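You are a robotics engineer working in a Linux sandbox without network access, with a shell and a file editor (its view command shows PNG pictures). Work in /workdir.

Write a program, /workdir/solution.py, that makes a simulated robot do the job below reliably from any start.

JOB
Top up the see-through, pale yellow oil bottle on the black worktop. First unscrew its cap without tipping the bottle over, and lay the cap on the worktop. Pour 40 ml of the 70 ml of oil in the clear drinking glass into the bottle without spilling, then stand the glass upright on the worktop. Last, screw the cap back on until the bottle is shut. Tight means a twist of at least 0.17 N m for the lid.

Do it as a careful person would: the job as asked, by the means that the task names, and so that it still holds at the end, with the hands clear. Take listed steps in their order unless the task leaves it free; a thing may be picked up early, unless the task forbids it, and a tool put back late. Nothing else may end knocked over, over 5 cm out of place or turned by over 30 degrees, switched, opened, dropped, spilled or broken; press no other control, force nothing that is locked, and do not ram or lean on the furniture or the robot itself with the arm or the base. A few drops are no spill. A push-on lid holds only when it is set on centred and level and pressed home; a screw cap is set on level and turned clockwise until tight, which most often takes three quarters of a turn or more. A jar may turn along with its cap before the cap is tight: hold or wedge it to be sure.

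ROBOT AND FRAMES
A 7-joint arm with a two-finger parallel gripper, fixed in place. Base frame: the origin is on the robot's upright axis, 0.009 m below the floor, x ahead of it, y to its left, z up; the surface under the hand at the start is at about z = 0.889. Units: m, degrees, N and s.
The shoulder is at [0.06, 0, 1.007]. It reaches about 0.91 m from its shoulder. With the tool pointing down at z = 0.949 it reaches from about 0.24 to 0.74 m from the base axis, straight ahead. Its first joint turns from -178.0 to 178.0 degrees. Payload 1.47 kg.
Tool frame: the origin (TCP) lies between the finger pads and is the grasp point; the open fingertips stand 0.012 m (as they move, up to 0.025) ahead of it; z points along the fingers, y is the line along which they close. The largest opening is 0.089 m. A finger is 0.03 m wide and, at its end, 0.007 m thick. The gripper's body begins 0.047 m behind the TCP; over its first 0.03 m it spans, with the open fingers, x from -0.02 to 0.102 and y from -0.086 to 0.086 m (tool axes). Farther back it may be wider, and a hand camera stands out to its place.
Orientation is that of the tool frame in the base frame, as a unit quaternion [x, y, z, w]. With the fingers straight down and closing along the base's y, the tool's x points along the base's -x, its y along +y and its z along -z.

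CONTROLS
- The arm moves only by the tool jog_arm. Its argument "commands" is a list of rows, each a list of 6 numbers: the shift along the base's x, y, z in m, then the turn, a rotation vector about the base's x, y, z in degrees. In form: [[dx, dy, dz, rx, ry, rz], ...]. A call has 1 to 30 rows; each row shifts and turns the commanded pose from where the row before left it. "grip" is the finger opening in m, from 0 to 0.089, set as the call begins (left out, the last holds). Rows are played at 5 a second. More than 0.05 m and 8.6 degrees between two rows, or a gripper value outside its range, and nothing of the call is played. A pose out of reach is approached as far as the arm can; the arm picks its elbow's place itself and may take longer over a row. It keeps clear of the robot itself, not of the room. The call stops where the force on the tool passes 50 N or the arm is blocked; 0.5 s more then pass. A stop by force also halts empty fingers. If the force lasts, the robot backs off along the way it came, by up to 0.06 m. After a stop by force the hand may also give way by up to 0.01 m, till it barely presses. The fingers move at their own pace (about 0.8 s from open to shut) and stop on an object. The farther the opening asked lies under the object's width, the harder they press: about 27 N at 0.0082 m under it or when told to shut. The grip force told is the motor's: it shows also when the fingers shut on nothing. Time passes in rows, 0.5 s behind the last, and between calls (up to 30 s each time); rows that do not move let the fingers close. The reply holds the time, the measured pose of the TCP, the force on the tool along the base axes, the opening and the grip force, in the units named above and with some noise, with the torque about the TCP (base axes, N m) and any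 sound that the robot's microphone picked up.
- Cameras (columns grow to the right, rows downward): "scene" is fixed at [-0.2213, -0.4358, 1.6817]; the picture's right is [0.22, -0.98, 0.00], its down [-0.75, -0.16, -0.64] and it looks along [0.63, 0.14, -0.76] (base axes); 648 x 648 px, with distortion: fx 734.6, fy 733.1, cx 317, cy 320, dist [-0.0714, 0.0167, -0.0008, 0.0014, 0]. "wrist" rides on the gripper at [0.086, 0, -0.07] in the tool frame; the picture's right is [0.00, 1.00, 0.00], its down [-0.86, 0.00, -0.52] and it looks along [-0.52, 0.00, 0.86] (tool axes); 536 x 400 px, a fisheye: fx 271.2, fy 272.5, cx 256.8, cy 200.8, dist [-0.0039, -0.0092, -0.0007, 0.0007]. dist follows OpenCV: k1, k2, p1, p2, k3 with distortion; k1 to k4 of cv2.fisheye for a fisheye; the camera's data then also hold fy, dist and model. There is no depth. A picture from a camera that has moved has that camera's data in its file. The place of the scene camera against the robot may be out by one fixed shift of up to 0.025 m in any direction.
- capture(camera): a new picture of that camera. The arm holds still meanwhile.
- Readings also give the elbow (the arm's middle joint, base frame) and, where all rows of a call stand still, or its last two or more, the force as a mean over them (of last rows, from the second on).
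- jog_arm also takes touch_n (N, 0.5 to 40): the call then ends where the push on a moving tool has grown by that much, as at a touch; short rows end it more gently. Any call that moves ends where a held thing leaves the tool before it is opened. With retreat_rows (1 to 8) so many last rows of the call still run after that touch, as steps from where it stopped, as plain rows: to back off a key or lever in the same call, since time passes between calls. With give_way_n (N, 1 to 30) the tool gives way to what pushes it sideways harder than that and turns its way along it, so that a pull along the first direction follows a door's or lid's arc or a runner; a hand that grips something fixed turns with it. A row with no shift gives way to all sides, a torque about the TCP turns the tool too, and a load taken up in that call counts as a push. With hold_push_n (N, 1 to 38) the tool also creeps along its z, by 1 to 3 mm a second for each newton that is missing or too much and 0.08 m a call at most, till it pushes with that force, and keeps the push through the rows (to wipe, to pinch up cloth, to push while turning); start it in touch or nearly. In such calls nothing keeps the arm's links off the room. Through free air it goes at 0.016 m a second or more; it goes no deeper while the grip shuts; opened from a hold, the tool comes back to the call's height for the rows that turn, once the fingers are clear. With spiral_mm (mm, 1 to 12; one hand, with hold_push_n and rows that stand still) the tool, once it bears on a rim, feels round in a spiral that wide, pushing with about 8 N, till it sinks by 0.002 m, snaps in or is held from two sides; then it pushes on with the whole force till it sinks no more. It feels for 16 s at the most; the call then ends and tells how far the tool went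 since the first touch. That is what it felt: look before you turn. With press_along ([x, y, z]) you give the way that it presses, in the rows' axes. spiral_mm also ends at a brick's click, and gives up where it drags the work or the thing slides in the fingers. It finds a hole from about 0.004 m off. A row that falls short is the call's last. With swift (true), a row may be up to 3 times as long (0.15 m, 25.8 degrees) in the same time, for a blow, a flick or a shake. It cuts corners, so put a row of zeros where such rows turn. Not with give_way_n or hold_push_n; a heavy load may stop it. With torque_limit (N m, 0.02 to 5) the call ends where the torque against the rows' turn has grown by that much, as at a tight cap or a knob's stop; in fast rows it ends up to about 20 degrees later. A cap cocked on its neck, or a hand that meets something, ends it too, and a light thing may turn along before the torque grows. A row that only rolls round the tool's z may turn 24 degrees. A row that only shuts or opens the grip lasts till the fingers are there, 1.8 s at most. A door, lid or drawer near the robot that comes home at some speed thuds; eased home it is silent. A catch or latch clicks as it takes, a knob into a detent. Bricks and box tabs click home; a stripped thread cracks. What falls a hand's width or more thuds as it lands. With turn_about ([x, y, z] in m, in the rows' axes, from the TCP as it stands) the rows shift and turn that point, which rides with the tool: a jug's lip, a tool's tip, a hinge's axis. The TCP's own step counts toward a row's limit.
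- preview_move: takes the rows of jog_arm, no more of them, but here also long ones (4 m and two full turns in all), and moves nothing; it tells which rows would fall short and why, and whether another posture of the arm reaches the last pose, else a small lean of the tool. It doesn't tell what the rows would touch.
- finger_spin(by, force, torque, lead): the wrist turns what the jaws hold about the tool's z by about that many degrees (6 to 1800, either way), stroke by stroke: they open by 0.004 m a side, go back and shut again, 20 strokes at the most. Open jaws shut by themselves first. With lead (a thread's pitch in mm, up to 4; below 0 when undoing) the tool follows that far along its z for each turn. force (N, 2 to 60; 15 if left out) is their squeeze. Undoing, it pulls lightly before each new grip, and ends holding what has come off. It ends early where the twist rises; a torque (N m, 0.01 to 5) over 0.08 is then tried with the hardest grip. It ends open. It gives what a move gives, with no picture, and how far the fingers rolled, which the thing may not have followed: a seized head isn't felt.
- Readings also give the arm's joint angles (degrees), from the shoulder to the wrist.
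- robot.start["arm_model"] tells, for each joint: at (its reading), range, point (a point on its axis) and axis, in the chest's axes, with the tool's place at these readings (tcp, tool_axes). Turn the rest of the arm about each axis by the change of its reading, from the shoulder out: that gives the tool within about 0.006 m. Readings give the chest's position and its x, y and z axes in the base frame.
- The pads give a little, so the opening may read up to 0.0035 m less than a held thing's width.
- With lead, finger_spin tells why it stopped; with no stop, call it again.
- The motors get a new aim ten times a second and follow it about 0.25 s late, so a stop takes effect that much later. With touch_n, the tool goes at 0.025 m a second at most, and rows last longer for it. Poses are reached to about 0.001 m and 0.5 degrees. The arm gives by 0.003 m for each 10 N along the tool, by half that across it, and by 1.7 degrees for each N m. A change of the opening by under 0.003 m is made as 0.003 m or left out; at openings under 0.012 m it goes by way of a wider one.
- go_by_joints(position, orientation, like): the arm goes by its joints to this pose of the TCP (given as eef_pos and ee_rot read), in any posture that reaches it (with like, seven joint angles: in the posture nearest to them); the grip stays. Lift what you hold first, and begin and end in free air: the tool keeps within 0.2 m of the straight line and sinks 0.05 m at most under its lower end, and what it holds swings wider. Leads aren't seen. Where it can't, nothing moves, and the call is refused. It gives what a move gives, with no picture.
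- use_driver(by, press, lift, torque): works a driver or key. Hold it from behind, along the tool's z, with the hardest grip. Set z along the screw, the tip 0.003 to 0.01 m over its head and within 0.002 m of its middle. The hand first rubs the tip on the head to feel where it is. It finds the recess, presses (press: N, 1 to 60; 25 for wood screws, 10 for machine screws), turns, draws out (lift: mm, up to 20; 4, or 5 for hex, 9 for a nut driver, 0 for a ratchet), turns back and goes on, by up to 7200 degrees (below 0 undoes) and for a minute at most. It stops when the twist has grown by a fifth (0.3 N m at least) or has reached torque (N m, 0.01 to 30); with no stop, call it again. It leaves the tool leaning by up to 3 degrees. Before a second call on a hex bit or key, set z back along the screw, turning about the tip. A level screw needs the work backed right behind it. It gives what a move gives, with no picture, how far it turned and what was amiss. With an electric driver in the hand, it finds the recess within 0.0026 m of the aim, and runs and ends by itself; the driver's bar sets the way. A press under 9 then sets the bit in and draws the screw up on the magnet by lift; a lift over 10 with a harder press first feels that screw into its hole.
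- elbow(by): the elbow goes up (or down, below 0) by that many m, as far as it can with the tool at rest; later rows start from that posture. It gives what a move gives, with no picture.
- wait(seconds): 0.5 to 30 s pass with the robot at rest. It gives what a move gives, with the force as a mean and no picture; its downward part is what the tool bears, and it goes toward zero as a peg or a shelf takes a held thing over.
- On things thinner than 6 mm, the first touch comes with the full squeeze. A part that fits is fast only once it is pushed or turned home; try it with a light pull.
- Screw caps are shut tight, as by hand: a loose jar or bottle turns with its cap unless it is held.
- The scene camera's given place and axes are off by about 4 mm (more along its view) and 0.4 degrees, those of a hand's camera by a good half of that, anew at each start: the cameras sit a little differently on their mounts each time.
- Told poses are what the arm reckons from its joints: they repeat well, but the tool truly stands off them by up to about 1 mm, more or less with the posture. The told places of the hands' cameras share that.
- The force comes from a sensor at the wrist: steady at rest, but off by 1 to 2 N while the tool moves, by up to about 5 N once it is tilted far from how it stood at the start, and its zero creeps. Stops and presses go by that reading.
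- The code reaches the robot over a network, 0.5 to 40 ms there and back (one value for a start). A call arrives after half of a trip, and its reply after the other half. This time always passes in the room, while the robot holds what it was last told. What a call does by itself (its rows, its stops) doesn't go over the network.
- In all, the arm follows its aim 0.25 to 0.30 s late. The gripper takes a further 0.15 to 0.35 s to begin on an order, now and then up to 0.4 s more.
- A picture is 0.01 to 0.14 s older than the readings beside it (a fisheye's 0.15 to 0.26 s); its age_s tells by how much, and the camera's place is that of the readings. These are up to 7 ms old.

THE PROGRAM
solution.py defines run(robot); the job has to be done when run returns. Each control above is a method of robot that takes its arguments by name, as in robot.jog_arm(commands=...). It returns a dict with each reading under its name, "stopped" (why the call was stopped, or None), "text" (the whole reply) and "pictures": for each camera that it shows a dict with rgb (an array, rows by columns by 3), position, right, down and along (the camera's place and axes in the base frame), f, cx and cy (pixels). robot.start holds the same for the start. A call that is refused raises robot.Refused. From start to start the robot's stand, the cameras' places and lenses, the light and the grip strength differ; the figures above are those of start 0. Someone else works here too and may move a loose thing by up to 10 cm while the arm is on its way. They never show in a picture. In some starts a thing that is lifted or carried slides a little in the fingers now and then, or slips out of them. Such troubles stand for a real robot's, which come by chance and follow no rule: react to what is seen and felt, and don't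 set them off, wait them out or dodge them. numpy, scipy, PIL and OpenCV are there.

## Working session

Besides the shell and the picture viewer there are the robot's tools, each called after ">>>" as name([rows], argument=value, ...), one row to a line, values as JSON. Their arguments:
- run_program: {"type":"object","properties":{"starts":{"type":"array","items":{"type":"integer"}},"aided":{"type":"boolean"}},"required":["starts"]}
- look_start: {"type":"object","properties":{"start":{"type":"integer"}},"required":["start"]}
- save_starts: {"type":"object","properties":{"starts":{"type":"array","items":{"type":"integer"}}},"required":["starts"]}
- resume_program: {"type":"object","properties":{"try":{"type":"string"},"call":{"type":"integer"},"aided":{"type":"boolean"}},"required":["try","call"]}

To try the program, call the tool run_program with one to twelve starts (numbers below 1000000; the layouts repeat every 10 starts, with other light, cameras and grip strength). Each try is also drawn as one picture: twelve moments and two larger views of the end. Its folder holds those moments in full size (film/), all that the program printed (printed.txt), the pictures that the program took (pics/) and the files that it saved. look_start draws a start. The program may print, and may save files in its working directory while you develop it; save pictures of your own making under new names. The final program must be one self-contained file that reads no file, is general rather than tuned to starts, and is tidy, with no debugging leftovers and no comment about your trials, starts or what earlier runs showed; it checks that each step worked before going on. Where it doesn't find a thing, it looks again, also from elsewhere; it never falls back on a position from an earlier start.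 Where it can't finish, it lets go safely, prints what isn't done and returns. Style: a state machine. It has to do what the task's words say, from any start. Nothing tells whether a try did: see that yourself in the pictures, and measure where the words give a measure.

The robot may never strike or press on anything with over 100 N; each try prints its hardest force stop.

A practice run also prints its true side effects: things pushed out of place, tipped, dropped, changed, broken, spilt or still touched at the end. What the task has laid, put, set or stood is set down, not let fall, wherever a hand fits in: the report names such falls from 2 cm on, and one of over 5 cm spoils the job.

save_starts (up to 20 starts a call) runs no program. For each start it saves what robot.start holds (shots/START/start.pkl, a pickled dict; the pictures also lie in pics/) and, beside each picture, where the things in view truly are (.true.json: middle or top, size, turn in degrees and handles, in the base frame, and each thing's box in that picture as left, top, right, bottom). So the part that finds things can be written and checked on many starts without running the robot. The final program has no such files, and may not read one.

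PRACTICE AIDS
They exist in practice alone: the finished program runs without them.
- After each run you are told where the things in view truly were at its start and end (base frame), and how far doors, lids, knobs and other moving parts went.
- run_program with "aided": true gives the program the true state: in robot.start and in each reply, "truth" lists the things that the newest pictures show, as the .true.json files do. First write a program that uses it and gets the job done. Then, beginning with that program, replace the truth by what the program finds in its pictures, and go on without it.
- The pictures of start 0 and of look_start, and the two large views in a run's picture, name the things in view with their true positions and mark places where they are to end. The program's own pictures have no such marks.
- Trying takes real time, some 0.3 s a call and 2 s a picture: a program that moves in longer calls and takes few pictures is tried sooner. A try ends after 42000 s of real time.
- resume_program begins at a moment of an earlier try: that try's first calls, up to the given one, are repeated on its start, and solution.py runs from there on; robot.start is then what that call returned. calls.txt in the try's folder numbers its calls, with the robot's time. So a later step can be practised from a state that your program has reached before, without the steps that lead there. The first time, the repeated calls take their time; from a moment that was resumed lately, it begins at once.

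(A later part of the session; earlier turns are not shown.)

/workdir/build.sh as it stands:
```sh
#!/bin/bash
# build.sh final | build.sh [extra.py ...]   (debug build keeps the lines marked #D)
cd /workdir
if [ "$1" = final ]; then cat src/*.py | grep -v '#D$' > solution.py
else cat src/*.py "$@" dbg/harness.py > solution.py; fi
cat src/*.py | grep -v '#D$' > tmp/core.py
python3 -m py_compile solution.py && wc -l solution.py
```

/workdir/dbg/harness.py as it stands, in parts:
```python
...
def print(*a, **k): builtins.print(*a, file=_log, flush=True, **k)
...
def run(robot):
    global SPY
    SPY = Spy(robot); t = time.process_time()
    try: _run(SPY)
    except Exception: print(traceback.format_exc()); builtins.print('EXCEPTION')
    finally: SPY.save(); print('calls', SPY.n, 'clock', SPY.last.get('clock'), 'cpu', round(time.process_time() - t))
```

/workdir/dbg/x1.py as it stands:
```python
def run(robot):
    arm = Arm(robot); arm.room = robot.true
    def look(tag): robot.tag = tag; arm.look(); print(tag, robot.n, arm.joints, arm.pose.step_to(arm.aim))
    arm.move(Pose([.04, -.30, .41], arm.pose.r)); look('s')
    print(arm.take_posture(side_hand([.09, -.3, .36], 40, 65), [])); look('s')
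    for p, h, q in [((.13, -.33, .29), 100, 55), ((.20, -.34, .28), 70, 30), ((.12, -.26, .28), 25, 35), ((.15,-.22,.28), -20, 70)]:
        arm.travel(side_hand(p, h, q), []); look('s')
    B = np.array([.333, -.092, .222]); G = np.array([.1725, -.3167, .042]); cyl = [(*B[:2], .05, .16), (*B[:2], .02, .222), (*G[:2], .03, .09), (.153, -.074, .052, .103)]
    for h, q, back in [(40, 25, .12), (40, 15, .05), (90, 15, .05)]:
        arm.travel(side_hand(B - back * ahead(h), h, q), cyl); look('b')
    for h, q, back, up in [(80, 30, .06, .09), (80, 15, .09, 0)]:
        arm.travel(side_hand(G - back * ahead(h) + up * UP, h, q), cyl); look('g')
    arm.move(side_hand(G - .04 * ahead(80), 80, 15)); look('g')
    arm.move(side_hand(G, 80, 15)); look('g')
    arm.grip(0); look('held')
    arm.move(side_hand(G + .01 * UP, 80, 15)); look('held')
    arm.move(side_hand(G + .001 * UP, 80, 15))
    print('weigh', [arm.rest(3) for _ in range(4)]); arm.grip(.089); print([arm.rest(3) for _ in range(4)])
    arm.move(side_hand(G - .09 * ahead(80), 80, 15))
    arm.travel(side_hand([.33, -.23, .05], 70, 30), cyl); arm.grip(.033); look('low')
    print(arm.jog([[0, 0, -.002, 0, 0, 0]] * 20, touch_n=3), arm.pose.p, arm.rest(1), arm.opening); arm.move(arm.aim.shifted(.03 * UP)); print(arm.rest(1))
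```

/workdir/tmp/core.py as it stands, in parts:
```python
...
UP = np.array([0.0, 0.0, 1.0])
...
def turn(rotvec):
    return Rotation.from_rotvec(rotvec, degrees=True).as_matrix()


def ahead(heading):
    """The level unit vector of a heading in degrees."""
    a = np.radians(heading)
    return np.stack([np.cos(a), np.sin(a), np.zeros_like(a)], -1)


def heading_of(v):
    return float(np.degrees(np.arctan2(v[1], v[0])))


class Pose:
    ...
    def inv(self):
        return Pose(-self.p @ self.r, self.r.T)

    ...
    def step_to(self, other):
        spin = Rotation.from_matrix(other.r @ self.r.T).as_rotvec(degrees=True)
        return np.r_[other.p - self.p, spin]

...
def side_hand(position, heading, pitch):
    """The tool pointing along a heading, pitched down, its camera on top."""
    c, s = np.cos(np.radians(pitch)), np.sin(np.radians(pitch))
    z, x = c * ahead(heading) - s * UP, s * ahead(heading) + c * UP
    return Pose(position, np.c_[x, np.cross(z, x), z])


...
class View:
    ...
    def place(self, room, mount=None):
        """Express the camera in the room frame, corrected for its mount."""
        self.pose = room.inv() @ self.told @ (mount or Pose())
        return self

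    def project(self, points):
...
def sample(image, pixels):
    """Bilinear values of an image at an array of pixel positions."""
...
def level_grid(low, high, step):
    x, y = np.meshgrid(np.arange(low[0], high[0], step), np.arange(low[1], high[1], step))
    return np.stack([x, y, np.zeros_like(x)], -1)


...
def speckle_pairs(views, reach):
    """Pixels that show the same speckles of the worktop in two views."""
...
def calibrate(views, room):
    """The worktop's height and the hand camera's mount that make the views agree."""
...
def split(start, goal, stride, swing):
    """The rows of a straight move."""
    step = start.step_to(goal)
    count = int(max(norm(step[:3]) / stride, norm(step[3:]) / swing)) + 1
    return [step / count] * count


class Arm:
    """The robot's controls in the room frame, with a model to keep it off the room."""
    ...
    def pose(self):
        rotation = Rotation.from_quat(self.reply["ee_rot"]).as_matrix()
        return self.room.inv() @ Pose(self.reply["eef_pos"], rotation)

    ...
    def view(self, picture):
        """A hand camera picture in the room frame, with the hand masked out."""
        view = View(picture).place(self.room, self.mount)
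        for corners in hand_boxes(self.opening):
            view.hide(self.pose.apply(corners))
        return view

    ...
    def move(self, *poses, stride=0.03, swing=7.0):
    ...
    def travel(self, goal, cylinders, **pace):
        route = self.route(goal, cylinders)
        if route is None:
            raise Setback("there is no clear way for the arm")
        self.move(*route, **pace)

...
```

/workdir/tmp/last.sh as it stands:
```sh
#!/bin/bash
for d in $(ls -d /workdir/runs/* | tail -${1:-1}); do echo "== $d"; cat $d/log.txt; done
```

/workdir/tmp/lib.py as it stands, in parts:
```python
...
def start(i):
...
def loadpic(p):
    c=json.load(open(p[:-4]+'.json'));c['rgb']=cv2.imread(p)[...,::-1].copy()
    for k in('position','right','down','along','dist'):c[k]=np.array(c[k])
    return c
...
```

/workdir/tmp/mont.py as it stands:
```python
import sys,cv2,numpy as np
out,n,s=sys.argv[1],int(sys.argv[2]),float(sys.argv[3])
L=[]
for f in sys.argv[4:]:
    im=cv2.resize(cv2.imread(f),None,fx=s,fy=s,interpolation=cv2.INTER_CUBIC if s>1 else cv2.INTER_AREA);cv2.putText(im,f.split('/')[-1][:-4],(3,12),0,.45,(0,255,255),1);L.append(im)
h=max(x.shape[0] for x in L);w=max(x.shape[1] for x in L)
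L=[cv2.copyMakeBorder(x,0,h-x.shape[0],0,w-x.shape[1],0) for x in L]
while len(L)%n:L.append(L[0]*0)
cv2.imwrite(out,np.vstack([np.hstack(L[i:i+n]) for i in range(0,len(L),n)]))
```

```bash
cd /workdir && cat runs/012_start0/log.txt; cat runs/012_start2/log.txt | head -12; cd tmp; cat > rl.py <<'E'
from core import *
import lib,pickle,glob,time,sys,os
np.set_printoptions(precision=4,suppress=True,linewidth=220)
class Rb: pass
def truth_room(i):
    d,T,o,R=lib.start(i%10)
    g=np.array(T['table glass']['centre'])-o
    return Pose(o,turn((heading_of(g)-heading_of([-.1605,-.2247]))*UP))@Pose([-.333,.092,0])
def load(run,room=None,mount=None):
    d='/workdir/runs/'+run;rec=pickle.load(open(d+'/rec.pkl','rb'));rb=Rb();rb.start=rec[0];arm=Arm(rb)
    arm.room=room or truth_room(int(run.split('start')[1]));arm.mount=mount or Pose();V=[]
    for r in rec:
        if r['call']=='capture' and r['args']['camera']=='wrist':
            f=f"{d}/pics/{r['n']:03d}_wrist.png"
            v=arm.view(lib.loadpic(f));v.tag=r['tag'];v.n=r['n'];v.tool=arm.room@arm.pose;v.opening=arm.opening;v.truth={t['name']:t for t in r.get('truth',[])};V.append(v)
        elif 'eef_pos' in r: arm.reply=r
    return arm,rec,V
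def draw(v,P,size=450,g=1.6,pad=20):
    P=[v.project(p) for p in P];A=np.vstack(P)
    mid=(A.max(0)+A.min(0))/2;s=size/((A.max(0)-A.min(0)).max()+pad)
    x,y=np.meshgrid(np.arange(size),np.arange(size));im=np.clip(g*cv2.remap(v.rgb,((x-size/2)/s+mid[0]).astype('f'),((y-size/2)/s+mid[1]).astype('f'),cv2.INTER_CUBIC),0,255).astype(np.uint8)
    for k,p in enumerate(P):
        for q in (p-mid)*s+size/2: cv2.circle(im,tuple(np.round(q).astype(int)),1,[(255,0,0),(0,255,255),(255,0,255),(0,0,255)][k%4],-1)
    return im
def rings(c,L,n=10): return [np.array([c[0],c[1],z])+r*ahead(np.arange(0,360,float(n))) for r,z in L]
def sheet(L,n,f='a.png'):
    L=list(L)
    while len(L)%n:L.append(L[0]*0)
    cv2.imwrite('/workdir/tmp/'+f,np.vstack([np.hstack(L[i:i+n]) for i in range(0,len(L),n)])[...,::-1])
E
ls ../runs/012_start0/pics | head -8;  head -12 ../runs/012_start0/calls.txt | cut -c1-100
```

```text
s 3 [-44.7  -7.1 -18.7  66.   -2.6 120.6 115.7] [0.0003 0.0001 0.0006 0.     0.     0.    ]
True
s 6 [-86.1 -18.1   4.8  94.1  25.2  94.5 -66.1] [-0.0003 -0.0001 -0.0001 -0.1419 -0.0272  0.0153]
s 9 [ -82.4   15.1   -1.5   66.2   29.5  120.5 -122.6] [-0.0005  0.0002  0.0003  0.2012  0.0451 -0.1766]
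s 12 [ -87.3   13.6   -4.7   84.    57.7  104.  -107.3] [ 0.0003  0.0006  0.0004 -0.131  -0.0418 -0.0622]
s 15 [-90.6 -39.4  10.3 136.8  60.3  59.2 -77. ] [ 0.0004  0.0005  0.0006 -0.0619 -0.0188 -0.225 ]
s 18 [-118.3  -34.6   46.9  108.6   26.    76.    -3. ] [-0.0002  0.0004  0.0003 -0.1904  0.174   0.1443]
b 21 [ -86.   -14.3   23.4  128.1   83.5   49.5 -101.9] [-0.0002 -0.0004  0.001  -0.0298 -0.1877 -0.2082]
b 24 [ -80.8   -4.    26.7  122.1  100.5   42.5 -115.6] [ 0.     -0.0005  0.0006  0.2035 -0.4056  0.1804]
b 27 [ -81.5   42.8   24.7   62.4   56.7   94.7 -103.5] [ 0.0003 -0.0009  0.0008  0.009  -0.2371 -0.1945]
g 30 [-102.7   23.    10.2   92.2   45.3  100.8 -127.1] [ 0.0003 -0.0009  0.0003 -0.1014  0.0603  0.1123]
Traceback (most recent call last):
  File "solution.py", line 575, in run
    try: _run(SPY)
         ~~~~^^^^^
  File "solution.py", line 534, in run
    arm.travel(side_hand(G - back * ahead(h) + up * UP, h, q), cyl); look('g')
    ~~~~~~~~~~^^^^^^^^^^^^^^^^^^^^^^^^^^^^^^^^^^^^^^^^^^^^^^^^^^^^^
  File "solution.py", line 503, in travel
    raise Setback("there is no clear way for the arm")
<run_path>.Setback: there is no clear way for the arm

calls 30 clock None cpu 1
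s 3 [  56.6  -19.4   -2.5   80.1   -1.   119.3 -126.1] [0.0002 0.0001 0.0001 0.     0.     0.    ]
True
s 6 [ 29.7 -34.6   5.  109.3  22.4  89.3 -49.3] [-0.0005 -0.0002 -0.0002 -0.0013 -0.2069  0.0224]
s 9 [  41.8   -8.3  -14.1   96.8   29.6  106.9 -113.3] [ 0.0004 -0.     -0.0002  0.2327 -0.0077  0.0247]
s 12 [  37.3   -9.9  -18.2  113.    56.2   88.5 -104.8] [-0.      0.0008  0.0004  0.1076 -0.0636  0.0607]
s 15 [ 26.4 -58.5  15.3 150.   55.4  47.6 -55.5] [-0.      0.0002  0.0007  0.1308  0.049  -0.1741]
s 18 [  6.2 -37.3  42.1 113.6  17.9  76.2  18.4] [ 0.0001  0.0002  0.0001 -0.0861  0.178   0.0802]
b 21 [ 62.3 -21.1   0.3 137.5  88.5  21.4 -98.6] [-0.0005  0.0006  0.0003 -0.1122 -0.1942  0.2021]
b 24 [  62.5   -8.2    1.8  126.7  118.8   24.4 -127. ] [-0.0011  0.0012  0.001   0.1402 -0.1945  0.1606]
b 27 [  48.    24.1   -8.1   88.6   77.    90.5 -113.3] [-0.0009  0.0005  0.0008  0.0431 -0.1684  0.2219]
g 30 [  31.9    1.7  -20.3  121.5   52.4   92.1 -130.7] [-0.0009  0.0007  0.0011 -0.0625 -0.0361 -0.0827]
Traceback (most recent call last):
000_scene.json
000_scene.png
000_wrist.json
000_wrist.png
003_wrist.json
003_wrist.png
007_wrist.json
007_wrist.png
1 1.6 s jog_arm
2 2.7 s wait
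3 2.7 s capture
4 7.0 s go_by_joints
5 8.2 s wait
6 8.2 s capture
7 10.6 s jog_arm
8 11.7 s wait
9 11.7 s capture
10 13.5 s jog_arm
11 14.7 s wait
12 14.7 s capture
```

```bash
cd /workdir/tmp && python3 - <<'E'
s=open('rl.py').read()
s=s.replace("""f=f"{d}/pics/{r['n']:03d}_wrist.png\"""","f=F.pop(0)").replace(";V=[]\n",";V=[]\n    F=sorted(glob.glob(d+'/pics/*_wrist.png'),key=lambda f:int(f.split('/')[-1].split('_')[0]))[1:]\n")
open('rl.py','w').write(s)
E
cat > m9.py <<'E'
from rl import *
L=[]
for i in range(8):
    arm,rec,V=load(f'012_start{i}')
    for S in (V[:6],V[:4],V[1:5],V):
        t=time.time();res=calibrate(S,arm.room@Pose([0,0,.008]))
        if res is None: print(i,None);continue
        rm,m=res;print(i,len(S),(1000*(rm.p-arm.room.p)[2]).round(1),(1000*m.p).round(1),Pose().step_to(m)[3:].round(2),sum(len(p[2]) for p in speckle_pairs(S,3)),round(time.time()-t,1))
    for v in V:v.place(arm.room,m)
    L+=[draw(V[k],rings((.333,-.092),[(.017,.222),(.017,.206)]),260,1.2) for k in(7,8)]+[draw(V[9],rings((.1725,-.3167),[(.0295,.09),(.0225,0)]),260)]
sheet(L,6)
E
python3 m9.py
```

```text
0 6 -0.0 [-3.7  0.4  5. ] [-0.13 -0.1  -0.2 ] 1532 2.1
0 4 -0.7 [-3.6  1.4  5.4] [-0.   -0.1  -0.26] 639 1.0
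0 4 -0.2 [-3.5  1.2  5.4] [-0.05 -0.1  -0.23] 607 0.9
0 10 -0.2 [-3.6  0.1  4.9] [-0.16 -0.1  -0.2 ] 2265 3.4
1 6 0.2 [-1.5 -0.1 -0.4] [-0.28 -0.37  0.05] 1504 2.1
1 4 0.6 [-2.1  0.2  0.2] [-0.25 -0.3   0.05] 614 1.0
1 4 1.4 [-1.4  0.6 -0. ] [-0.15 -0.37  0.05] 611 0.8
1 10 0.2 [-1.6  0.2 -0.4] [-0.24 -0.36  0.05] 2270 3.4
2 6 -0.4 [-1.1  2.7  1.2] [ 0.    0.21 -0.16] 1584 2.1
2 4 1.1 [-1.1  2.   1. ] [-0.08  0.2  -0.07] 660 0.9
2 4 -0.4 [-0.9  2.8  0.9] [ 0.04  0.17 -0.21] 649 0.9
2 10 -0.1 [-1.3  2.8  1.4] [ 0.02  0.23 -0.14] 2406 3.4
3 6 0.8 [-0.4  3.4  2.1] [-0.14  0.11  0.11] 1618 2.1
3 4 1.1 [-0.4  3.8  2.2] [-0.11  0.11  0.13] 683 1.0
3 4 1.1 [-0.2  3.5  1.9] [-0.1   0.07  0.11] 648 0.9
3 10 0.3 [-0.7  3.3  1.9] [-0.14  0.14  0.12] 2503 3.5
4 6 0.3 [ 0.5  3.  -2. ] [0.09 0.18 0.03] 1611 2.2
4 4 1.1 [ 0.8  3.1 -1.7] [0.1  0.14 0.1 ] 677 1.0
4 4 0.1 [ 0.9  3.4 -1.8] [ 0.16  0.14 -0.  ] 654 0.9
4 10 0.4 [-0.1  2.8 -1.5] [0.08 0.26 0.03] 2481 3.6
5 6 0.4 [-0.4  1.6  1.9] [0.09 0.09 0.14] 1562 2.1
5 4 0.8 [-0.4  1.5  2.3] [0.1  0.09 0.17] 648 1.0
5 4 0.9 [-0.3  2.   2. ] [0.17 0.1  0.13] 634 0.9
5 10 0.3 [-0.8  1.5  2. ] [0.09 0.13 0.15] 2375 3.5
6 6 -0.2 [-2.8  4.6 -0.4] [-0.04  0.23  0.23] 1608 2.1
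6 4 0.5 [-2.3  4.3 -0.5] [-0.08  0.18  0.3 ] 678 1.0
6 4 0.3 [-2.4  4.4 -0.6] [-0.02  0.19  0.23] 646 0.9
6 10 -0.1 [-3.   4.3 -0.1] [-0.07  0.26  0.23] 2486 3.5
7 6 0.1 [ 2.5  0.9 -0.3] [-0.39 -0.2  -0.01] 1599 2.1
7 4 0.1 [ 2.2  1.1 -0.2] [-0.38 -0.15 -0.04] 677 0.9
7 4 0.2 [ 2.3  1.2 -0.1] [-0.35 -0.18 -0.04] 654 0.9
7 10 -0.0 [ 2.2  0.8 -0.1] [-0.39 -0.16 -0.  ] 2463 3.5
```

View /workdir/tmp/a.png

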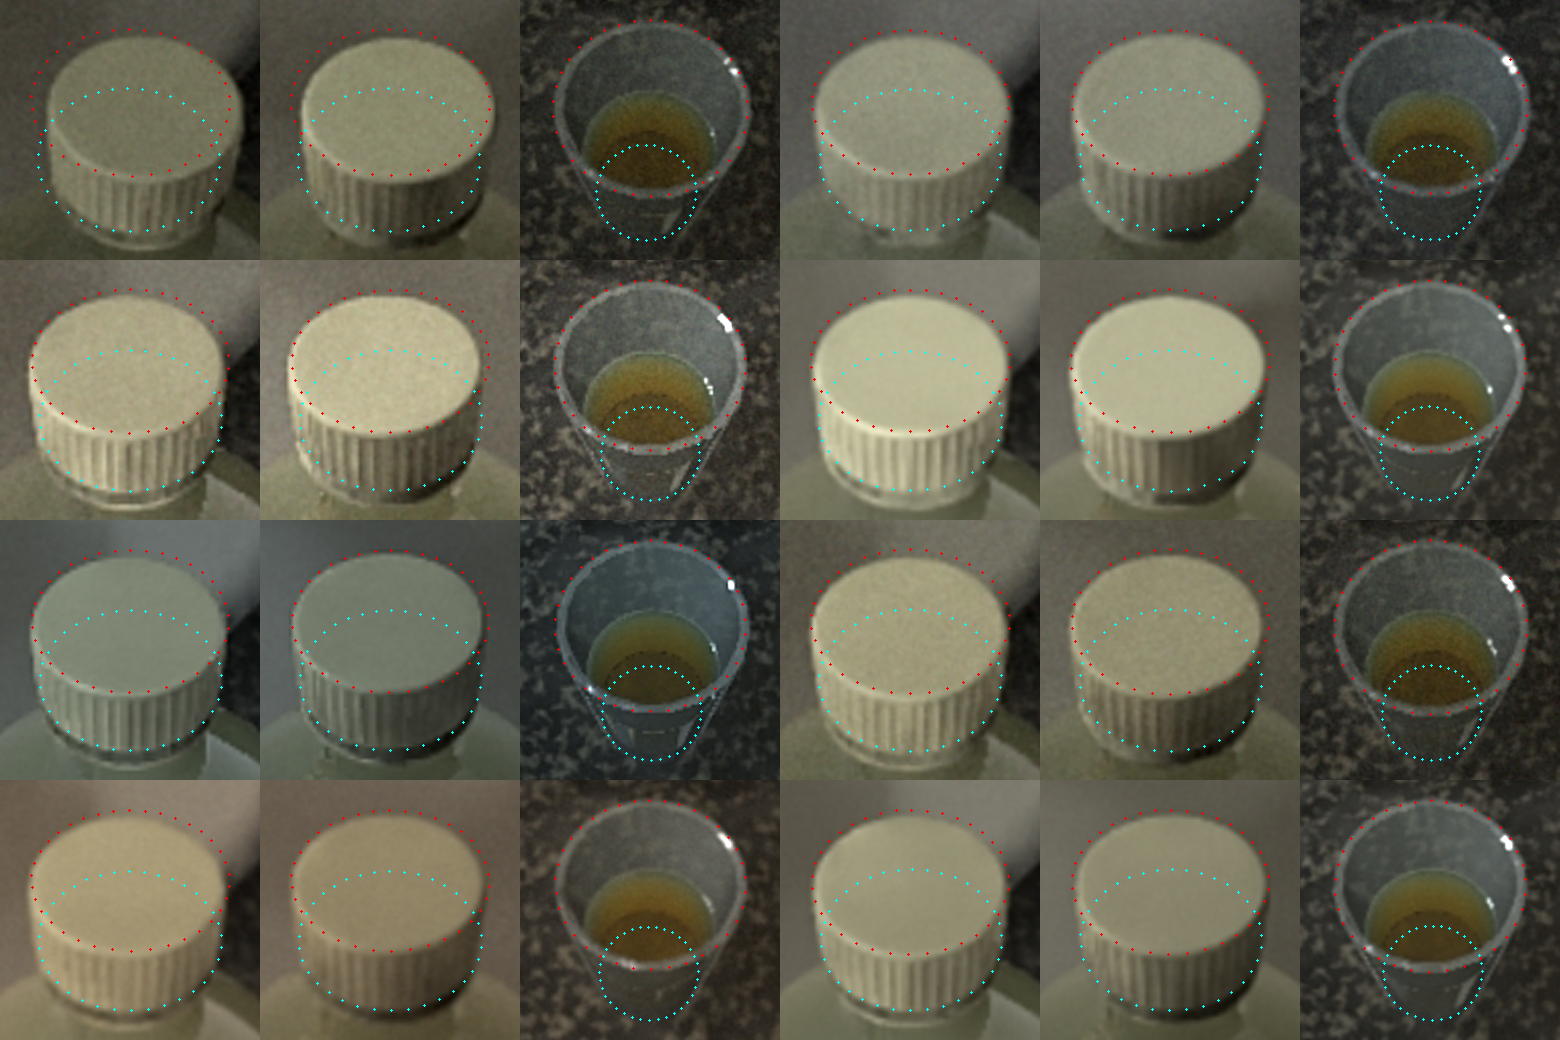

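```bash
cd /workdir
python3 - <<'E'
s=open('dbg/x1.py').read()
s=s.replace("(80, 15, .09, 0)","(80, 20, .09, 0)").replace(", 80, 15))",", 80, 20))").replace("""    for h, q, back in [(40, 25, .12), (40, 15, .05), (90, 15, .05)]:
        arm.travel(side_hand(B - back * ahead(h), h, q), cyl); look('b')
""","""    arm.travel(side_hand(B - .05 * ahead(40), 40, 15), cyl); look('b')
    for h in (40, 70, 95): arm.move(side_hand(B - .006 * UP, h, 15)); look('b')
    arm.move(side_hand(B - .05 * ahead(95), 95, 15))
""").replace("; print(tag, robot.n, arm.joints, arm.pose.step_to(arm.aim))","")
open('dbg/x1.py','w').write(s)
E
./build.sh dbg/x1.py
```

```text
578 solution.py
```

>>> run_program(starts=[0,11,12,14,15,17], aided=true)

```text
start 0: the program ran to its end; ended at 53 s after 51 calls; force stops 0; side effects: table glass is still touched; picture: runs/013_start0/film.png
truly, at the start (base frame, m): olive oil bottle middle [0.543, -0.42, 0.998], turned -51.0 degrees; table glass middle [0.268, -0.436, 0.934], turned -51.0 degrees; end worktop top [0.309, -0.483, 0.889], turned -141.0 degrees; souvenir magnet middle [0.474, -0.011, 1.285], turned -141.0 degrees; round magnet middle [0.548, 0.051, 1.251], turned -141.0 degrees; wooden lid middle [0.446, -0.267, 0.978], turned -51.0 degrees; palm magnet middle [0.558, 0.056, 1.335], turned -141.0 degrees; lid middle [0.543, -0.42, 1.102], turned -51.0 degrees; round magnet middle [0.555, 0.057, 1.192], turned -141.0 degrees
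truly, at the end (base frame, m): olive oil bottle middle [0.543, -0.42, 0.998], turned -51.0 degrees; table glass middle [0.266, -0.434, 0.934], turned -47.0 degrees; salt crock middle [0.446, -0.267, 0.926], turned -51.0 degrees; wooden lid middle [0.446, -0.267, 0.978], turned -51.0 degrees; kitchen upper drawer middle [0.381, -0.43, 0.651], slid to 0.0 (shut 0.0, open 0.405); lid middle [0.543, -0.42, 1.102], turned -51.0 degrees; kitchen lower drawer middle [0.381, -0.43, 0.511], slid to 0.0 (shut 0.0, open 0.405)
truly, parts that move: kitchen top drawer slides from 0 (shut) to 405 (open) mm: 0 at the start, 0 to 0 on the way, 0 at the end; kitchen upper drawer slides from 0 (shut) to 405 (open) mm: 0 at the start, 0 to 0 on the way, 0 at the end; kitchen lower drawer slides from 0 (shut) to 405 (open) mm: 0 at the start, 0 to 0 on the way, 0 at the end
EXCEPTION

start 11: the program ran to its end; ended at 100 s after 71 calls; force stops 0; side effects: none; picture: runs/013_start11/film.png
truly, at the start (base frame, m): olive oil bottle middle [0.627, 0.128, 0.994], turned -3.0 degrees; table glass middle [0.455, -0.088, 0.93], turned -3.0 degrees; end worktop top [0.518, -0.09, 0.885], turned -93.0 degrees
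truly, at the end (base frame, m): olive oil bottle middle [0.627, 0.128, 0.994], turned -3.0 degrees; table glass middle [0.456, -0.088, 0.93], turned -3.0 degrees; lid middle [0.627, 0.128, 1.098], turned -3.0 degrees; salt crock middle [0.448, 0.157, 0.922], turned -3.0 degrees; wooden lid middle [0.448, 0.157, 0.974], turned -3.0 degrees; kitchen lower drawer middle [0.526, 0.0, 0.507], slid to 0.0 (shut 0.0, open 0.405)
truly, parts that move: kitchen top drawer slides from 0 (shut) to 405 (open) mm: 0 at the start, 0 to 0 on the way, 0 at the end; kitchen upper drawer slides from 0 (shut) to 405 (open) mm: 0 at the start, 0 to 0 on the way, 0 at the end; kitchen lower drawer slides from 0 (shut) to 405 (open) mm: 0 at the start, 0 to 0 on the way, 0 at the end

start 12: the program ran to its end; ended at 96 s after 71 calls; force stops 0; side effects: none; picture: runs/013_start12/film.png
truly, at the start (base frame, m): olive oil bottle middle [0.286, 0.586, 0.984], turned 46.0 degrees; table glass middle [0.339, 0.315, 0.921], turned 46.0 degrees; end worktop top [0.381, 0.362, 0.876], turned -44.0 degrees; souvenir magnet middle [-0.109, 0.462, 1.272], turned -44.0 degrees; calendar magnet middle [-0.114, 0.467, 1.178], turned -44.0 degrees; round magnet middle [-0.181, 0.528, 1.238], turned -44.0 degrees; wooden lid middle [0.148, 0.469, 0.965], turned 46.0 degrees; palm magnet middle [-0.187, 0.536, 1.322], turned -44.0 degrees; lid middle [0.286, 0.586, 1.089], turned 46.0 degrees; round magnet middle [-0.187, 0.534, 1.179], turned -44.0 degrees; salt crock middle [0.148, 0.469, 0.913], turned 46.0 degrees; round magnet middle [-0.226, 0.57, 1.229], turned -44.0 degrees
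truly, at the end (base frame, m): olive oil bottle middle [0.286, 0.586, 0.984], turned 46.0 degrees; table glass middle [0.339, 0.315, 0.921], turned 47.0 degrees; end worktop top [0.381, 0.362, 0.876], turned -44.0 degrees; kitchen top drawer middle [0.322, 0.43, 0.764], slid to 0.0 (shut 0.0, open 0.405); lid middle [0.286, 0.586, 1.089], turned 46.0 degrees; salt crock middle [0.148, 0.469, 0.913], turned 46.0 degrees; wooden lid middle [0.148, 0.469, 0.965], turned 46.0 degrees; kitchen upper drawer middle [0.318, 0.426, 0.638], slid to 0.0 (shut 0.0, open 0.405); kitchen lower drawer middle [0.318, 0.426, 0.498], slid to 0.0 (shut 0.0, open 0.405)
truly, parts that move: kitchen top drawer slides from 0 (shut) to 405 (open) mm: 0 at the start, 0 to 0 on the way, 0 at the end; kitchen upper drawer slides from 0 (shut) to 405 (open) mm: 0 at the start, 0 to 0 on the way, 0 at the end; kitchen lower drawer slides from 0 (shut) to 405 (open) mm: 0 at the start, 0 to 0 on the way, 0 at the end

start 14: the program ran to its end; ended at 97 s after 71 calls; force stops 0; side effects: none; picture: runs/013_start14/film.png
truly, at the start (base frame, m): olive oil bottle middle [0.393, 0.501, 0.996], turned 39.0 degrees; table glass middle [0.408, 0.225, 0.932], turned 39.0 degrees; end worktop top [0.456, 0.266, 0.887], turned -51.0 degrees
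truly, at the end (base frame, m): olive oil bottle middle [0.393, 0.501, 0.996], turned 39.0 degrees; table glass middle [0.407, 0.225, 0.932], turned 41.0 degrees; kitchen top drawer middle [0.407, 0.342, 0.776], slid to 0.0 (shut 0.0, open 0.405); lid middle [0.393, 0.501, 1.1], turned 39.0 degrees; wooden lid middle [0.24, 0.404, 0.976], turned 39.0 degrees; salt crock middle [0.24, 0.404, 0.924], turned 39.0 degrees; kitchen upper drawer middle [0.403, 0.339, 0.649], slid to 0.0 (shut 0.0, open 0.405); kitchen lower drawer middle [0.403, 0.339, 0.509], slid to 0.0 (shut 0.0, open 0.405)
truly, parts that move: kitchen top drawer slides from 0 (shut) to 405 (open) mm: 0 at the start, 0 to 0 on the way, 0 at the end; kitchen upper drawer slides from 0 (shut) to 405 (open) mm: 0 at the start, 0 to 0 on the way, 0 at the end; kitchen lower drawer slides from 0 (shut) to 405 (open) mm: 0 at the start, 0 to 0 on the way, 0 at the end

start 15: the program ran to its end; ended at 97 s after 71 calls; force stops 0; side effects: none; picture: runs/013_start15/film.png
truly, at the start (base frame, m): olive oil bottle middle [0.249, 0.594, 0.994], turned 51.0 degrees; table glass middle [0.324, 0.328, 0.93], turned 51.0 degrees; end worktop top [0.362, 0.378, 0.885], turned -39.0 degrees; souvenir magnet middle [-0.135, 0.437, 1.281], turned -39.0 degrees; lid middle [0.249, 0.594, 1.098], turned 51.0 degrees; wooden lid middle [0.12, 0.466, 0.974], turned 51.0 degrees; calendar magnet middle [-0.141, 0.441, 1.187], turned -39.0 degrees; village magnet middle [-0.154, 0.452, 1.442], turned -39.0 degrees
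truly, at the end (base frame, m): olive oil bottle middle [0.249, 0.594, 0.994], turned 51.0 degrees; table glass middle [0.324, 0.328, 0.93], turned 52.0 degrees; end worktop top [0.362, 0.378, 0.885], turned -39.0 degrees; kitchen top drawer middle [0.297, 0.442, 0.774], slid to 0.0 (shut 0.0, open 0.405); lid middle [0.249, 0.594, 1.098], turned 51.0 degrees; salt crock middle [0.12, 0.466, 0.922], turned 51.0 degrees; wooden lid middle [0.12, 0.466, 0.974], turned 51.0 degrees; kitchen upper drawer middle [0.294, 0.437, 0.647], slid to 0.0 (shut 0.0, open 0.405); kitchen lower drawer middle [0.294, 0.437, 0.507], slid to 0.0 (shut 0.0, open 0.405)
truly, parts that move: kitchen top drawer slides from 0 (shut) to 405 (open) mm: 0 at the start, 0 to 0 on the way, 0 at the end; kitchen upper drawer slides from 0 (shut) to 405 (open) mm: 0 at the start, 0 to 0 on the way, 0 at the end; kitchen lower drawer slides from 0 (shut) to 405 (open) mm: 0 at the start, 0 to 0 on the way, 0 at the end

start 17: the program ran to its end; ended at 97 s after 71 calls; force stops 0; side effects: none; picture: runs/013_start17/film.png
truly, at the start (base frame, m): olive oil bottle middle [0.345, 0.545, 0.995], turned 44.0 degrees; table glass middle [0.387, 0.272, 0.931], turned 44.0 degrees; end worktop top [0.431, 0.317, 0.886], turned -46.0 degrees; souvenir magnet middle [-0.055, 0.438, 1.283], turned -46.0 degrees; calendar magnet middle [-0.06, 0.443, 1.189], turned -46.0 degrees; palm magnet middle [-0.13, 0.515, 1.333], turned -46.0 degrees; round magnet middle [-0.124, 0.506, 1.249], turned -46.0 degrees; lid middle [0.345, 0.545, 1.1], turned 44.0 degrees; round magnet middle [-0.13, 0.513, 1.19], turned -46.0 degrees; wooden lid middle [0.202, 0.434, 0.976],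 turned 44.0 degrees
truly, at the end (base frame, m): olive oil bottle middle [0.345, 0.545, 0.995], turned 44.0 degrees; table glass middle [0.386, 0.271, 0.931], turned 45.0 degrees; kitchen top drawer middle [0.374, 0.388, 0.775], slid to 0.0 (shut 0.0, open 0.405); lid middle [0.345, 0.545, 1.1], turned 44.0 degrees; salt crock middle [0.202, 0.434, 0.924], turned 44.0 degrees; wooden lid middle [0.202, 0.434, 0.976], turned 44.0 degrees; kitchen upper drawer middle [0.37, 0.384, 0.649], slid to 0.0 (shut 0.0, open 0.405); kitchen lower drawer middle [0.37, 0.384, 0.509], slid to 0.0 (shut 0.0, open 0.405)
truly, parts that move: kitchen top drawer slides from 0 (shut) to 405 (open) mm: 0 at the start, 0 to 0 on the way, 0 at the end; kitchen upper drawer slides from 0 (shut) to 405 (open) mm: 0 at the start, 0 to 0 on the way, 0 at the end; kitchen lower drawer slides from 0 (shut) to 405 (open) mm: 0 at the start, 0 to 0 on the way, 0 at the end
```

```bash
cd /workdir && tmp/last.sh 6; python3 tmp/mont.py tmp/a.png 4 0.8 $(ls runs/013_start14/pics/*wrist.png | tail -n +2 | head -16)
```

```text
== /workdir/runs/013_start0
True
Traceback (most recent call last):
  File "solution.py", line 576, in run
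    try: _run(SPY)
         ~~~~^^^^^
  File "solution.py", line 540, in run
    arm.move(side_hand(G + .001 * UP, 80, 20))
    ~~~~~~~~^^^^^^^^^^^^^^^^^^^^^^^^^^^^^^^^^^
  File "solution.py", line 478, in move
    raise Setback(stopped or "the arm fell short of its aim")
<run_path>.Setback: the arm fell short of its aim

calls 51 clock 53.2 cpu 0
== /workdir/runs/013_start11
True
weigh [-3.33, -3.36, -3.34, -3.3]
[-1.26, -1.2, -1.18, -1.17]
stopped in row 14: the force on the tool changed by as much as was asked; the commanded pose now lies on the row's line, as far along as the tool got [ 0.3312 -0.2307  0.0257] -0.2 0.0331
-0.48
calls 71 clock 99.6 cpu 1
== /workdir/runs/013_start12
True
weigh [-2.38, -2.39, -2.39, -2.4]
[-0.18, -0.15, -0.17, -0.18]
stopped in row 15: the force on the tool changed by as much as was asked; the commanded pose now lies on the row's line, as far along as the tool got [ 0.3304 -0.2294  0.0255] 0.17 0.0333
-0.13
calls 71 clock 96.2 cpu 0
== /workdir/runs/013_start14
True
weigh [-2.13, -2.15, -2.21, -2.21]
[-0.03, -0.04, -0.01, 0.06]
stopped in row 15: the force on the tool changed by as much as was asked; the commanded pose now lies on the row's line, as far along as the tool got [ 0.3306 -0.2285  0.0249] 0.81 0.0337
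0.08
calls 71 clock 96.5 cpu 1
== /workdir/runs/013_start15
True
weigh [-6.27, -6.25, -6.27, -6.26]
[-4.19, -4.19, -4.23, -4.26]
stopped in row 14: the force on the tool changed by as much as was asked; the commanded pose now lies on the row's line, as far along as the tool got [ 0.3299 -0.2292  0.0262] -3.65 0.0336
-4.07
calls 71 clock 96.9 cpu 1
== /workdir/runs/013_start17
True
weigh [-2.0, -1.98, -1.97, -1.93]
[0.21, 0.23, 0.22, 0.18]
stopped in row 14: the force on the tool changed by as much as was asked; the commanded pose now lies on the row's line, as far along as the tool got [ 0.3292 -0.2307  0.0256] 0.51 0.0327
0.16
calls 71 clock 97.4 cpu 0
```

View /workdir/tmp/a.png

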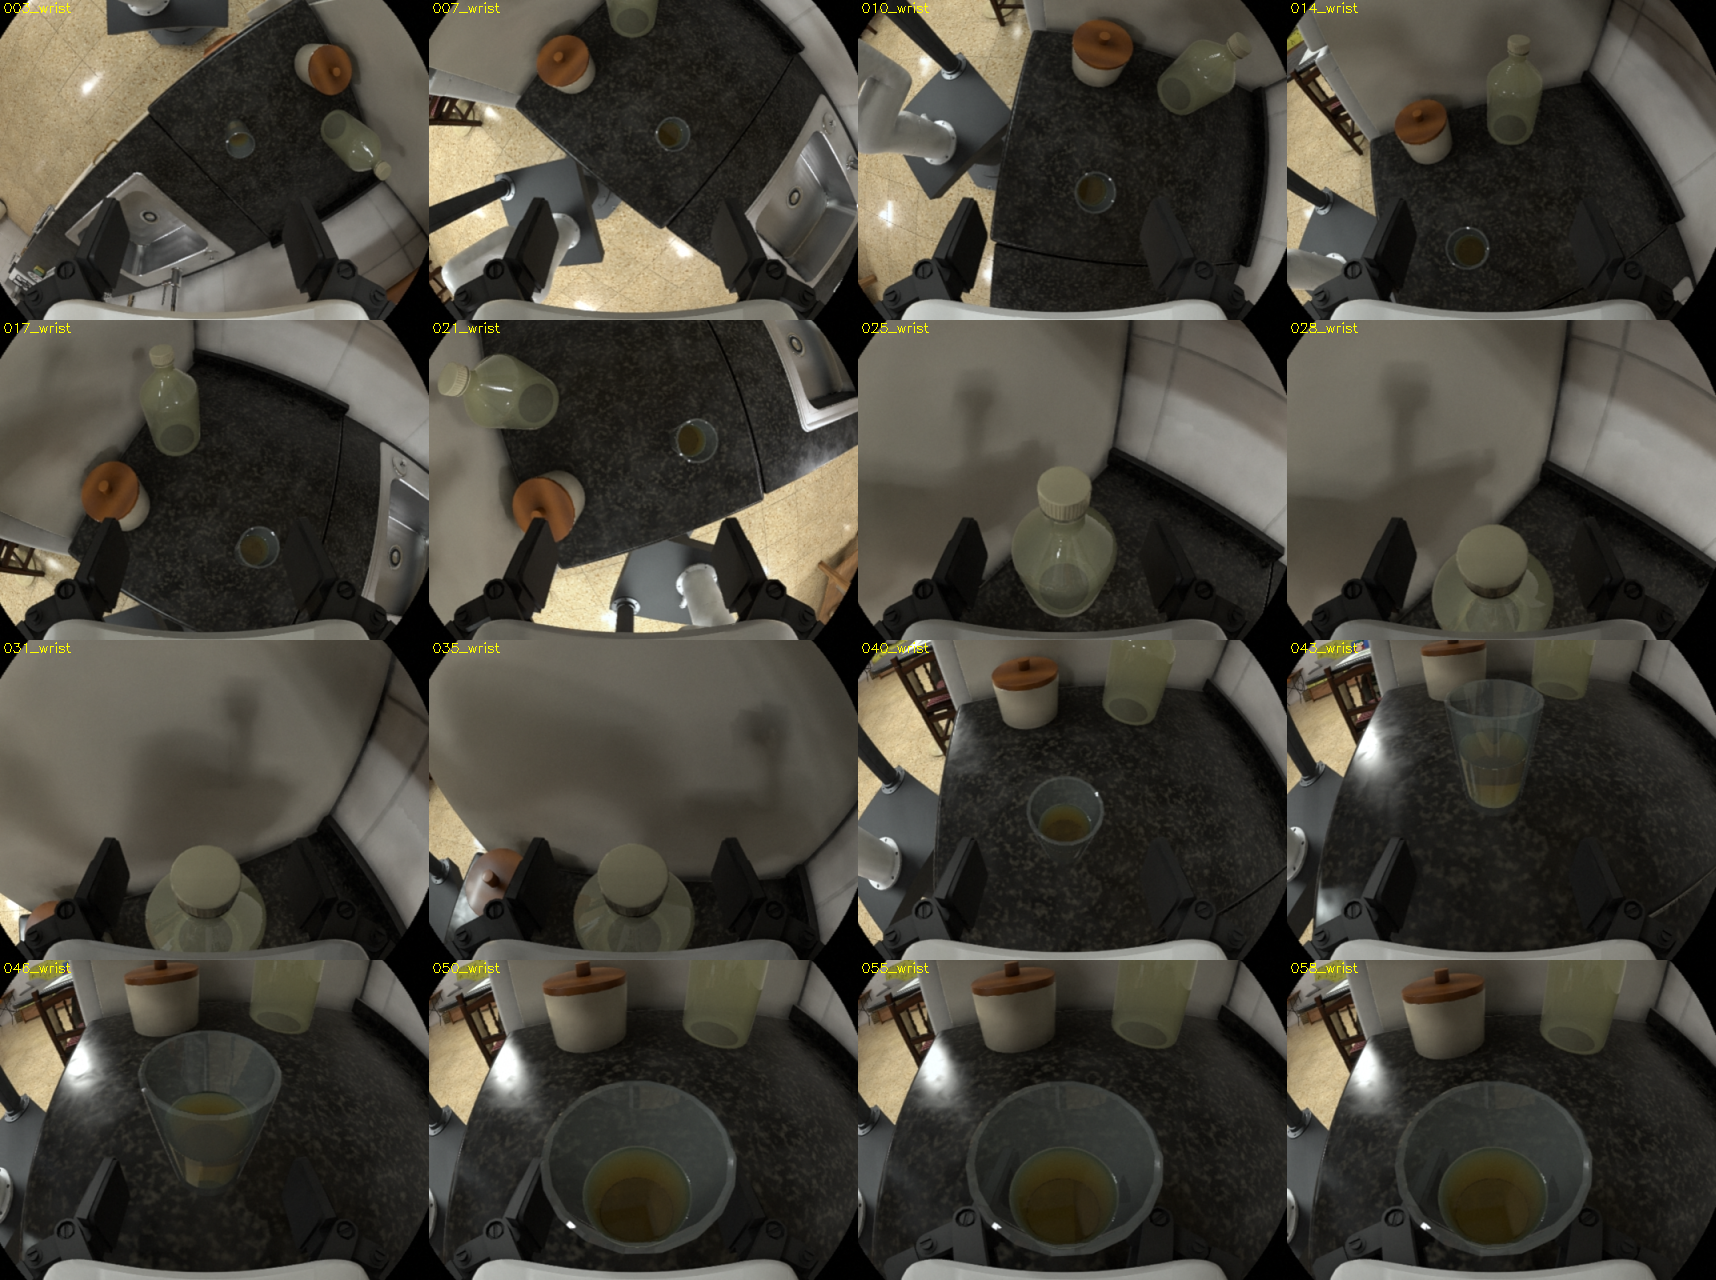

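```bash
cd /workdir/tmp && cat > m10.py <<'E'
from rl import *
arm,rec,V=load('013_start0')
for r in rec[-13:]:
    if 'eef_pos' in r:
        arm.reply=r;print(r['n'],r['call'],arm.pose.p,side_hand([0,0,0],80,20).step_to(arm.pose)[3:],r['joint angles'],r['ft_force'],r['opening'])
print(rec[-1]['text'][:900],rec[-1]['args'])
L=[]
for i in(11,15):
    arm,rec,V=load(f'013_start{i}');rm,m=calibrate(V[:6],arm.room)
    for v in V:v.place(rm,m)
    L+=[draw(V[k],rings((.1725,-.3167),[(.0295,.09),(.0225,0)],30),600,2) for k in(5,11,14)]
sheet(L,3)
E
python3 m10.py
```

```text
39 wait [ 0.165  -0.356   0.0416] [-0.0087 -0.1861 -0.1437] [-108.7, 33.3, 17.9, 98.1, 46.8, 94.5, -135.1] [0.2, 0.0, 0.3] 0.0888
41 jog_arm [ 0.1723 -0.3171  0.0419] [-0.0087 -0.1861 -0.1437] [-106.4, 29.8, 19.3, 103.8, 49.5, 90.6, -135.3] [0.5, 0.1, -0.2] 0.0888
42 wait [ 0.1723 -0.3171  0.0418] [-0.0087 -0.1861 -0.1437] [-106.5, 29.8, 19.3, 103.8, 49.5, 90.6, -135.3] [0.5, 0.1, -0.1] 0.0888
44 jog_arm [ 0.1724 -0.3171  0.0419] [ 0.0185 -0.1262 -0.2347] [-106.5, 29.8, 19.3, 103.8, 49.5, 90.6, -135.4] [0.2, 0.1, 0.0] 0.0545
45 wait [ 0.1724 -0.3171  0.0419] [ 0.0185 -0.1262 -0.2347] [-106.5, 29.8, 19.3, 103.8, 49.5, 90.6, -135.4] [0.2, 0.1, -0.1] 0.0545
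46 wait [ 0.1724 -0.3171  0.0419] [ 0.0185 -0.1262 -0.2347] [-106.5, 29.8, 19.3, 103.8, 49.5, 90.6, -135.4] [0.1, 0.0, -0.1] 0.0545
48 jog_arm [ 0.1716 -0.3167  0.0519] [ 0.0185 -0.1262 -0.2347] [-106.6, 28.7, 19.3, 103.9, 49.8, 91.4, -134.7] [0.2, 0.5, -0.2] 0.0552
49 wait [ 0.1717 -0.3168  0.0519] [-0.0475 -0.2716 -0.2074] [-106.6, 28.7, 19.3, 103.9, 49.9, 91.4, -134.8] [0.7, -0.4, 0.3] 0.0552
51 jog_arm [ 0.1709 -0.3171  0.0506] [ 0.024  -0.7266 -0.0712] [-106.7, 28.9, 19.3, 103.8, 49.8, 91.4, -135.4] [-4.6, 5.8, 19.3] 0.0552
clock: 53.2
eef_pos: [0.266, -0.435, 0.9396]
ee_rot: [0.792, 0.207, 0.558, -0.138]
ft_force: [-4.6, 5.8, 19.3]
moment: [-0.02, -0.04, -0.03]
opening: 0.0552
grip_force: 26.3
joint angles: [-106.7, 28.9, 19.3, 103.8, 49.8, 91.4, -135.4]
elbow: [0.024, -0.1819, 1.2399]
joints allow a turn about the tool's z of: [310.0, -40.0]
chest position: [-0.0002, 0.0006, 1.0069]
chest axes: [[1.0, 0.0, 0.0003], [0.0, 1.0, -0.0005], [-0.0003, 0.0005, 1.0]] {'commands': [[3.483443894152642e-17, -4.322094139012529e-17, -0.009000000000000043, 6.333846981605918e-17, -1.1937581223759012e-15, -1.0471028770911155e-15]]}
```

View /workdir/tmp/a.png

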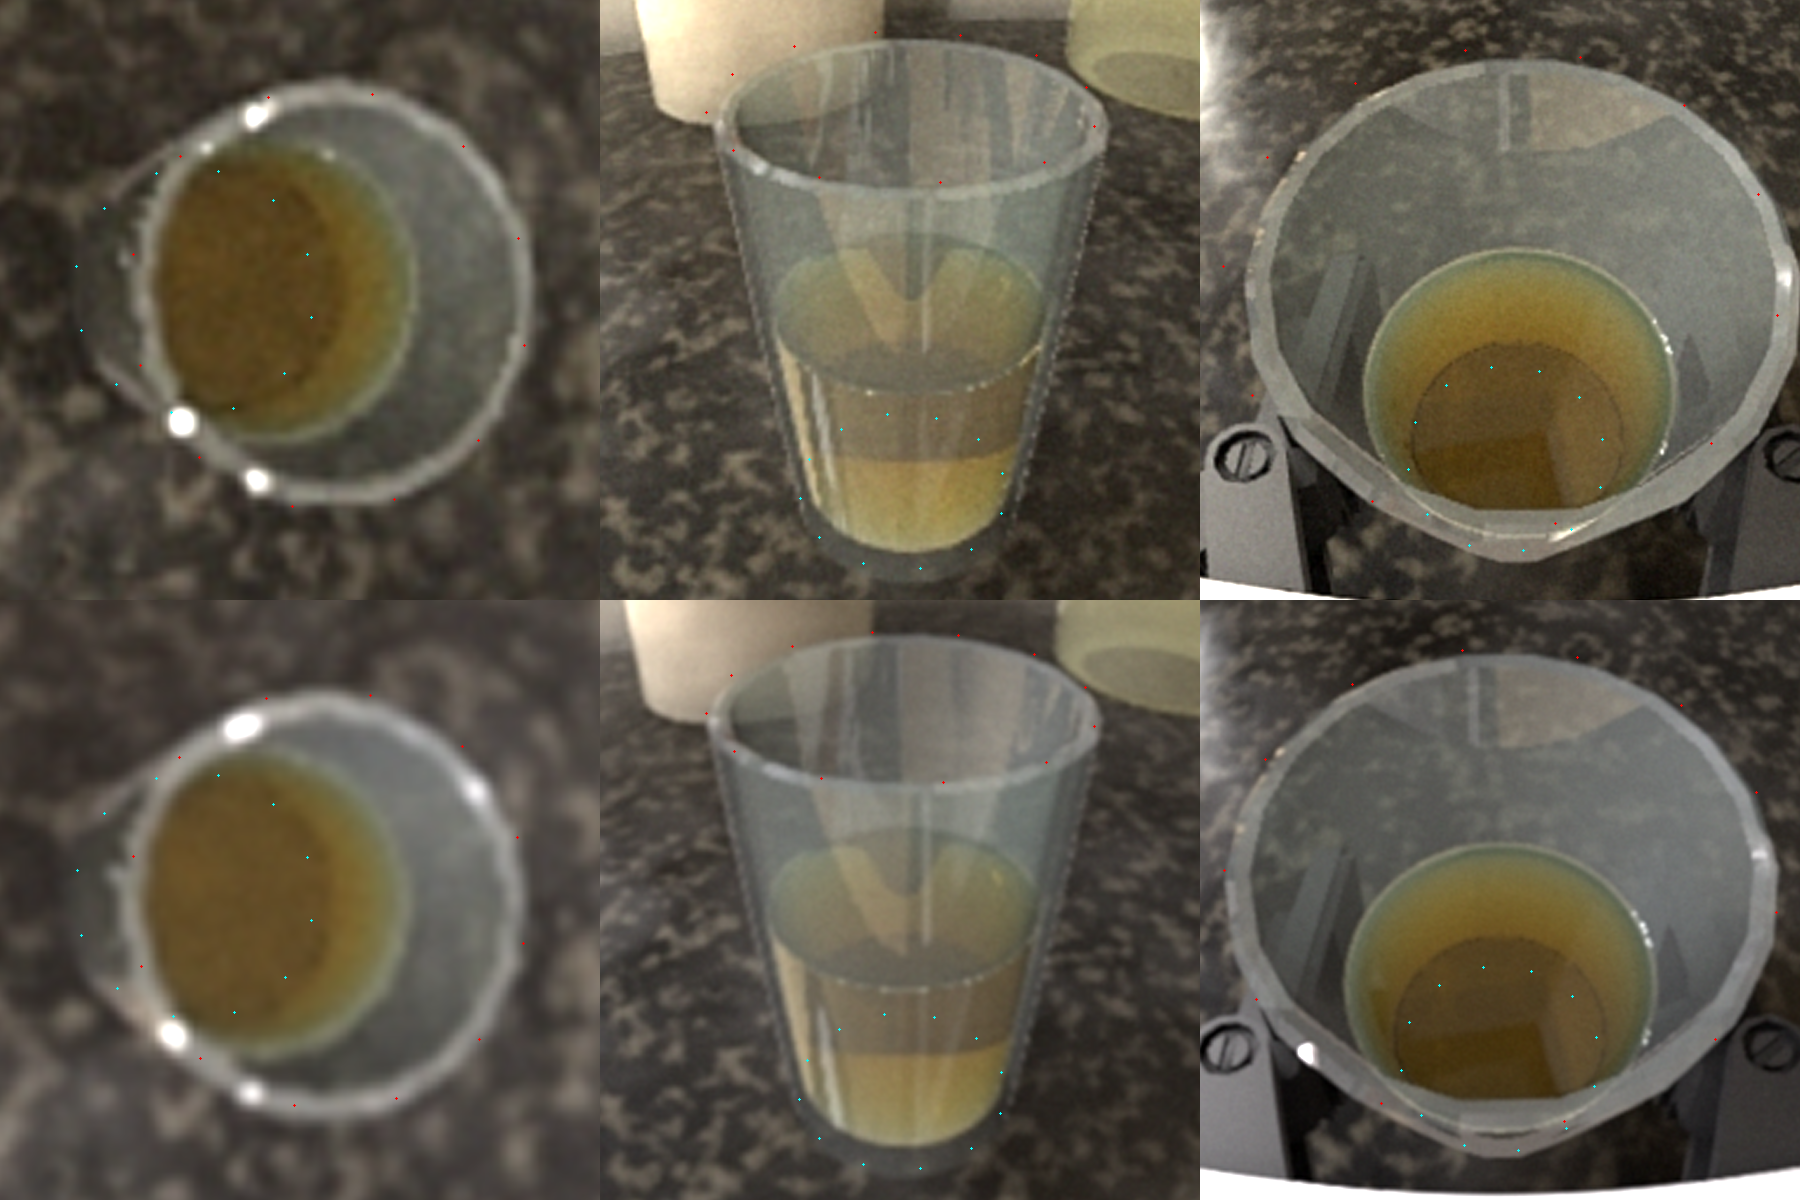

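```bash
cd /workdir/tmp && cat >> rl.py <<'E'
def cal(run,n=6):
    arm,rec,V=load(run);f=f'/workdir/runs/{run}/cal.pkl';f='/workdir/tmp/cal_'+run+'.pkl'
    if not os.path.exists(f):
        rm,m=calibrate(V[:n],arm.room);pickle.dump((rm.p,rm.r,m.p,m.r),open(f,'wb'))
    a=pickle.load(open(f,'rb'));arm.room=Pose(*a[:2]);arm.mount=Pose(*a[2:])
    for v in V:v.place(arm.room,arm.mount);v.hand=arm.room.inv()@v.tool
    return arm,rec,V
E
cat > m11.py <<'E'
from rl import *
L=[]
for i in(11,12):
    arm,rec,V=cal(f'013_start{i}')
    for k,z in((10,.09),(13,.09),(13,.047),(13,.008)):
        c=np.array([.1725,-.3167,z]);g=level_grid((-.036,-.036),(.036,.036),.00016)[::-1]+c
        im=np.clip(2*sample(V[k].rgb,V[k].project(g)),0,255).astype(np.uint8)
        for r in(.02,.025,.03):
            for a in range(0,360,6):cv2.circle(im,tuple(np.round(225+r/.00016*ahead(a)[:2]).astype(int)),0,(255,0,0),-1)
        L.append(im)
sheet(L,4)
E
python3 m11.py
```

```text
(no output)
```

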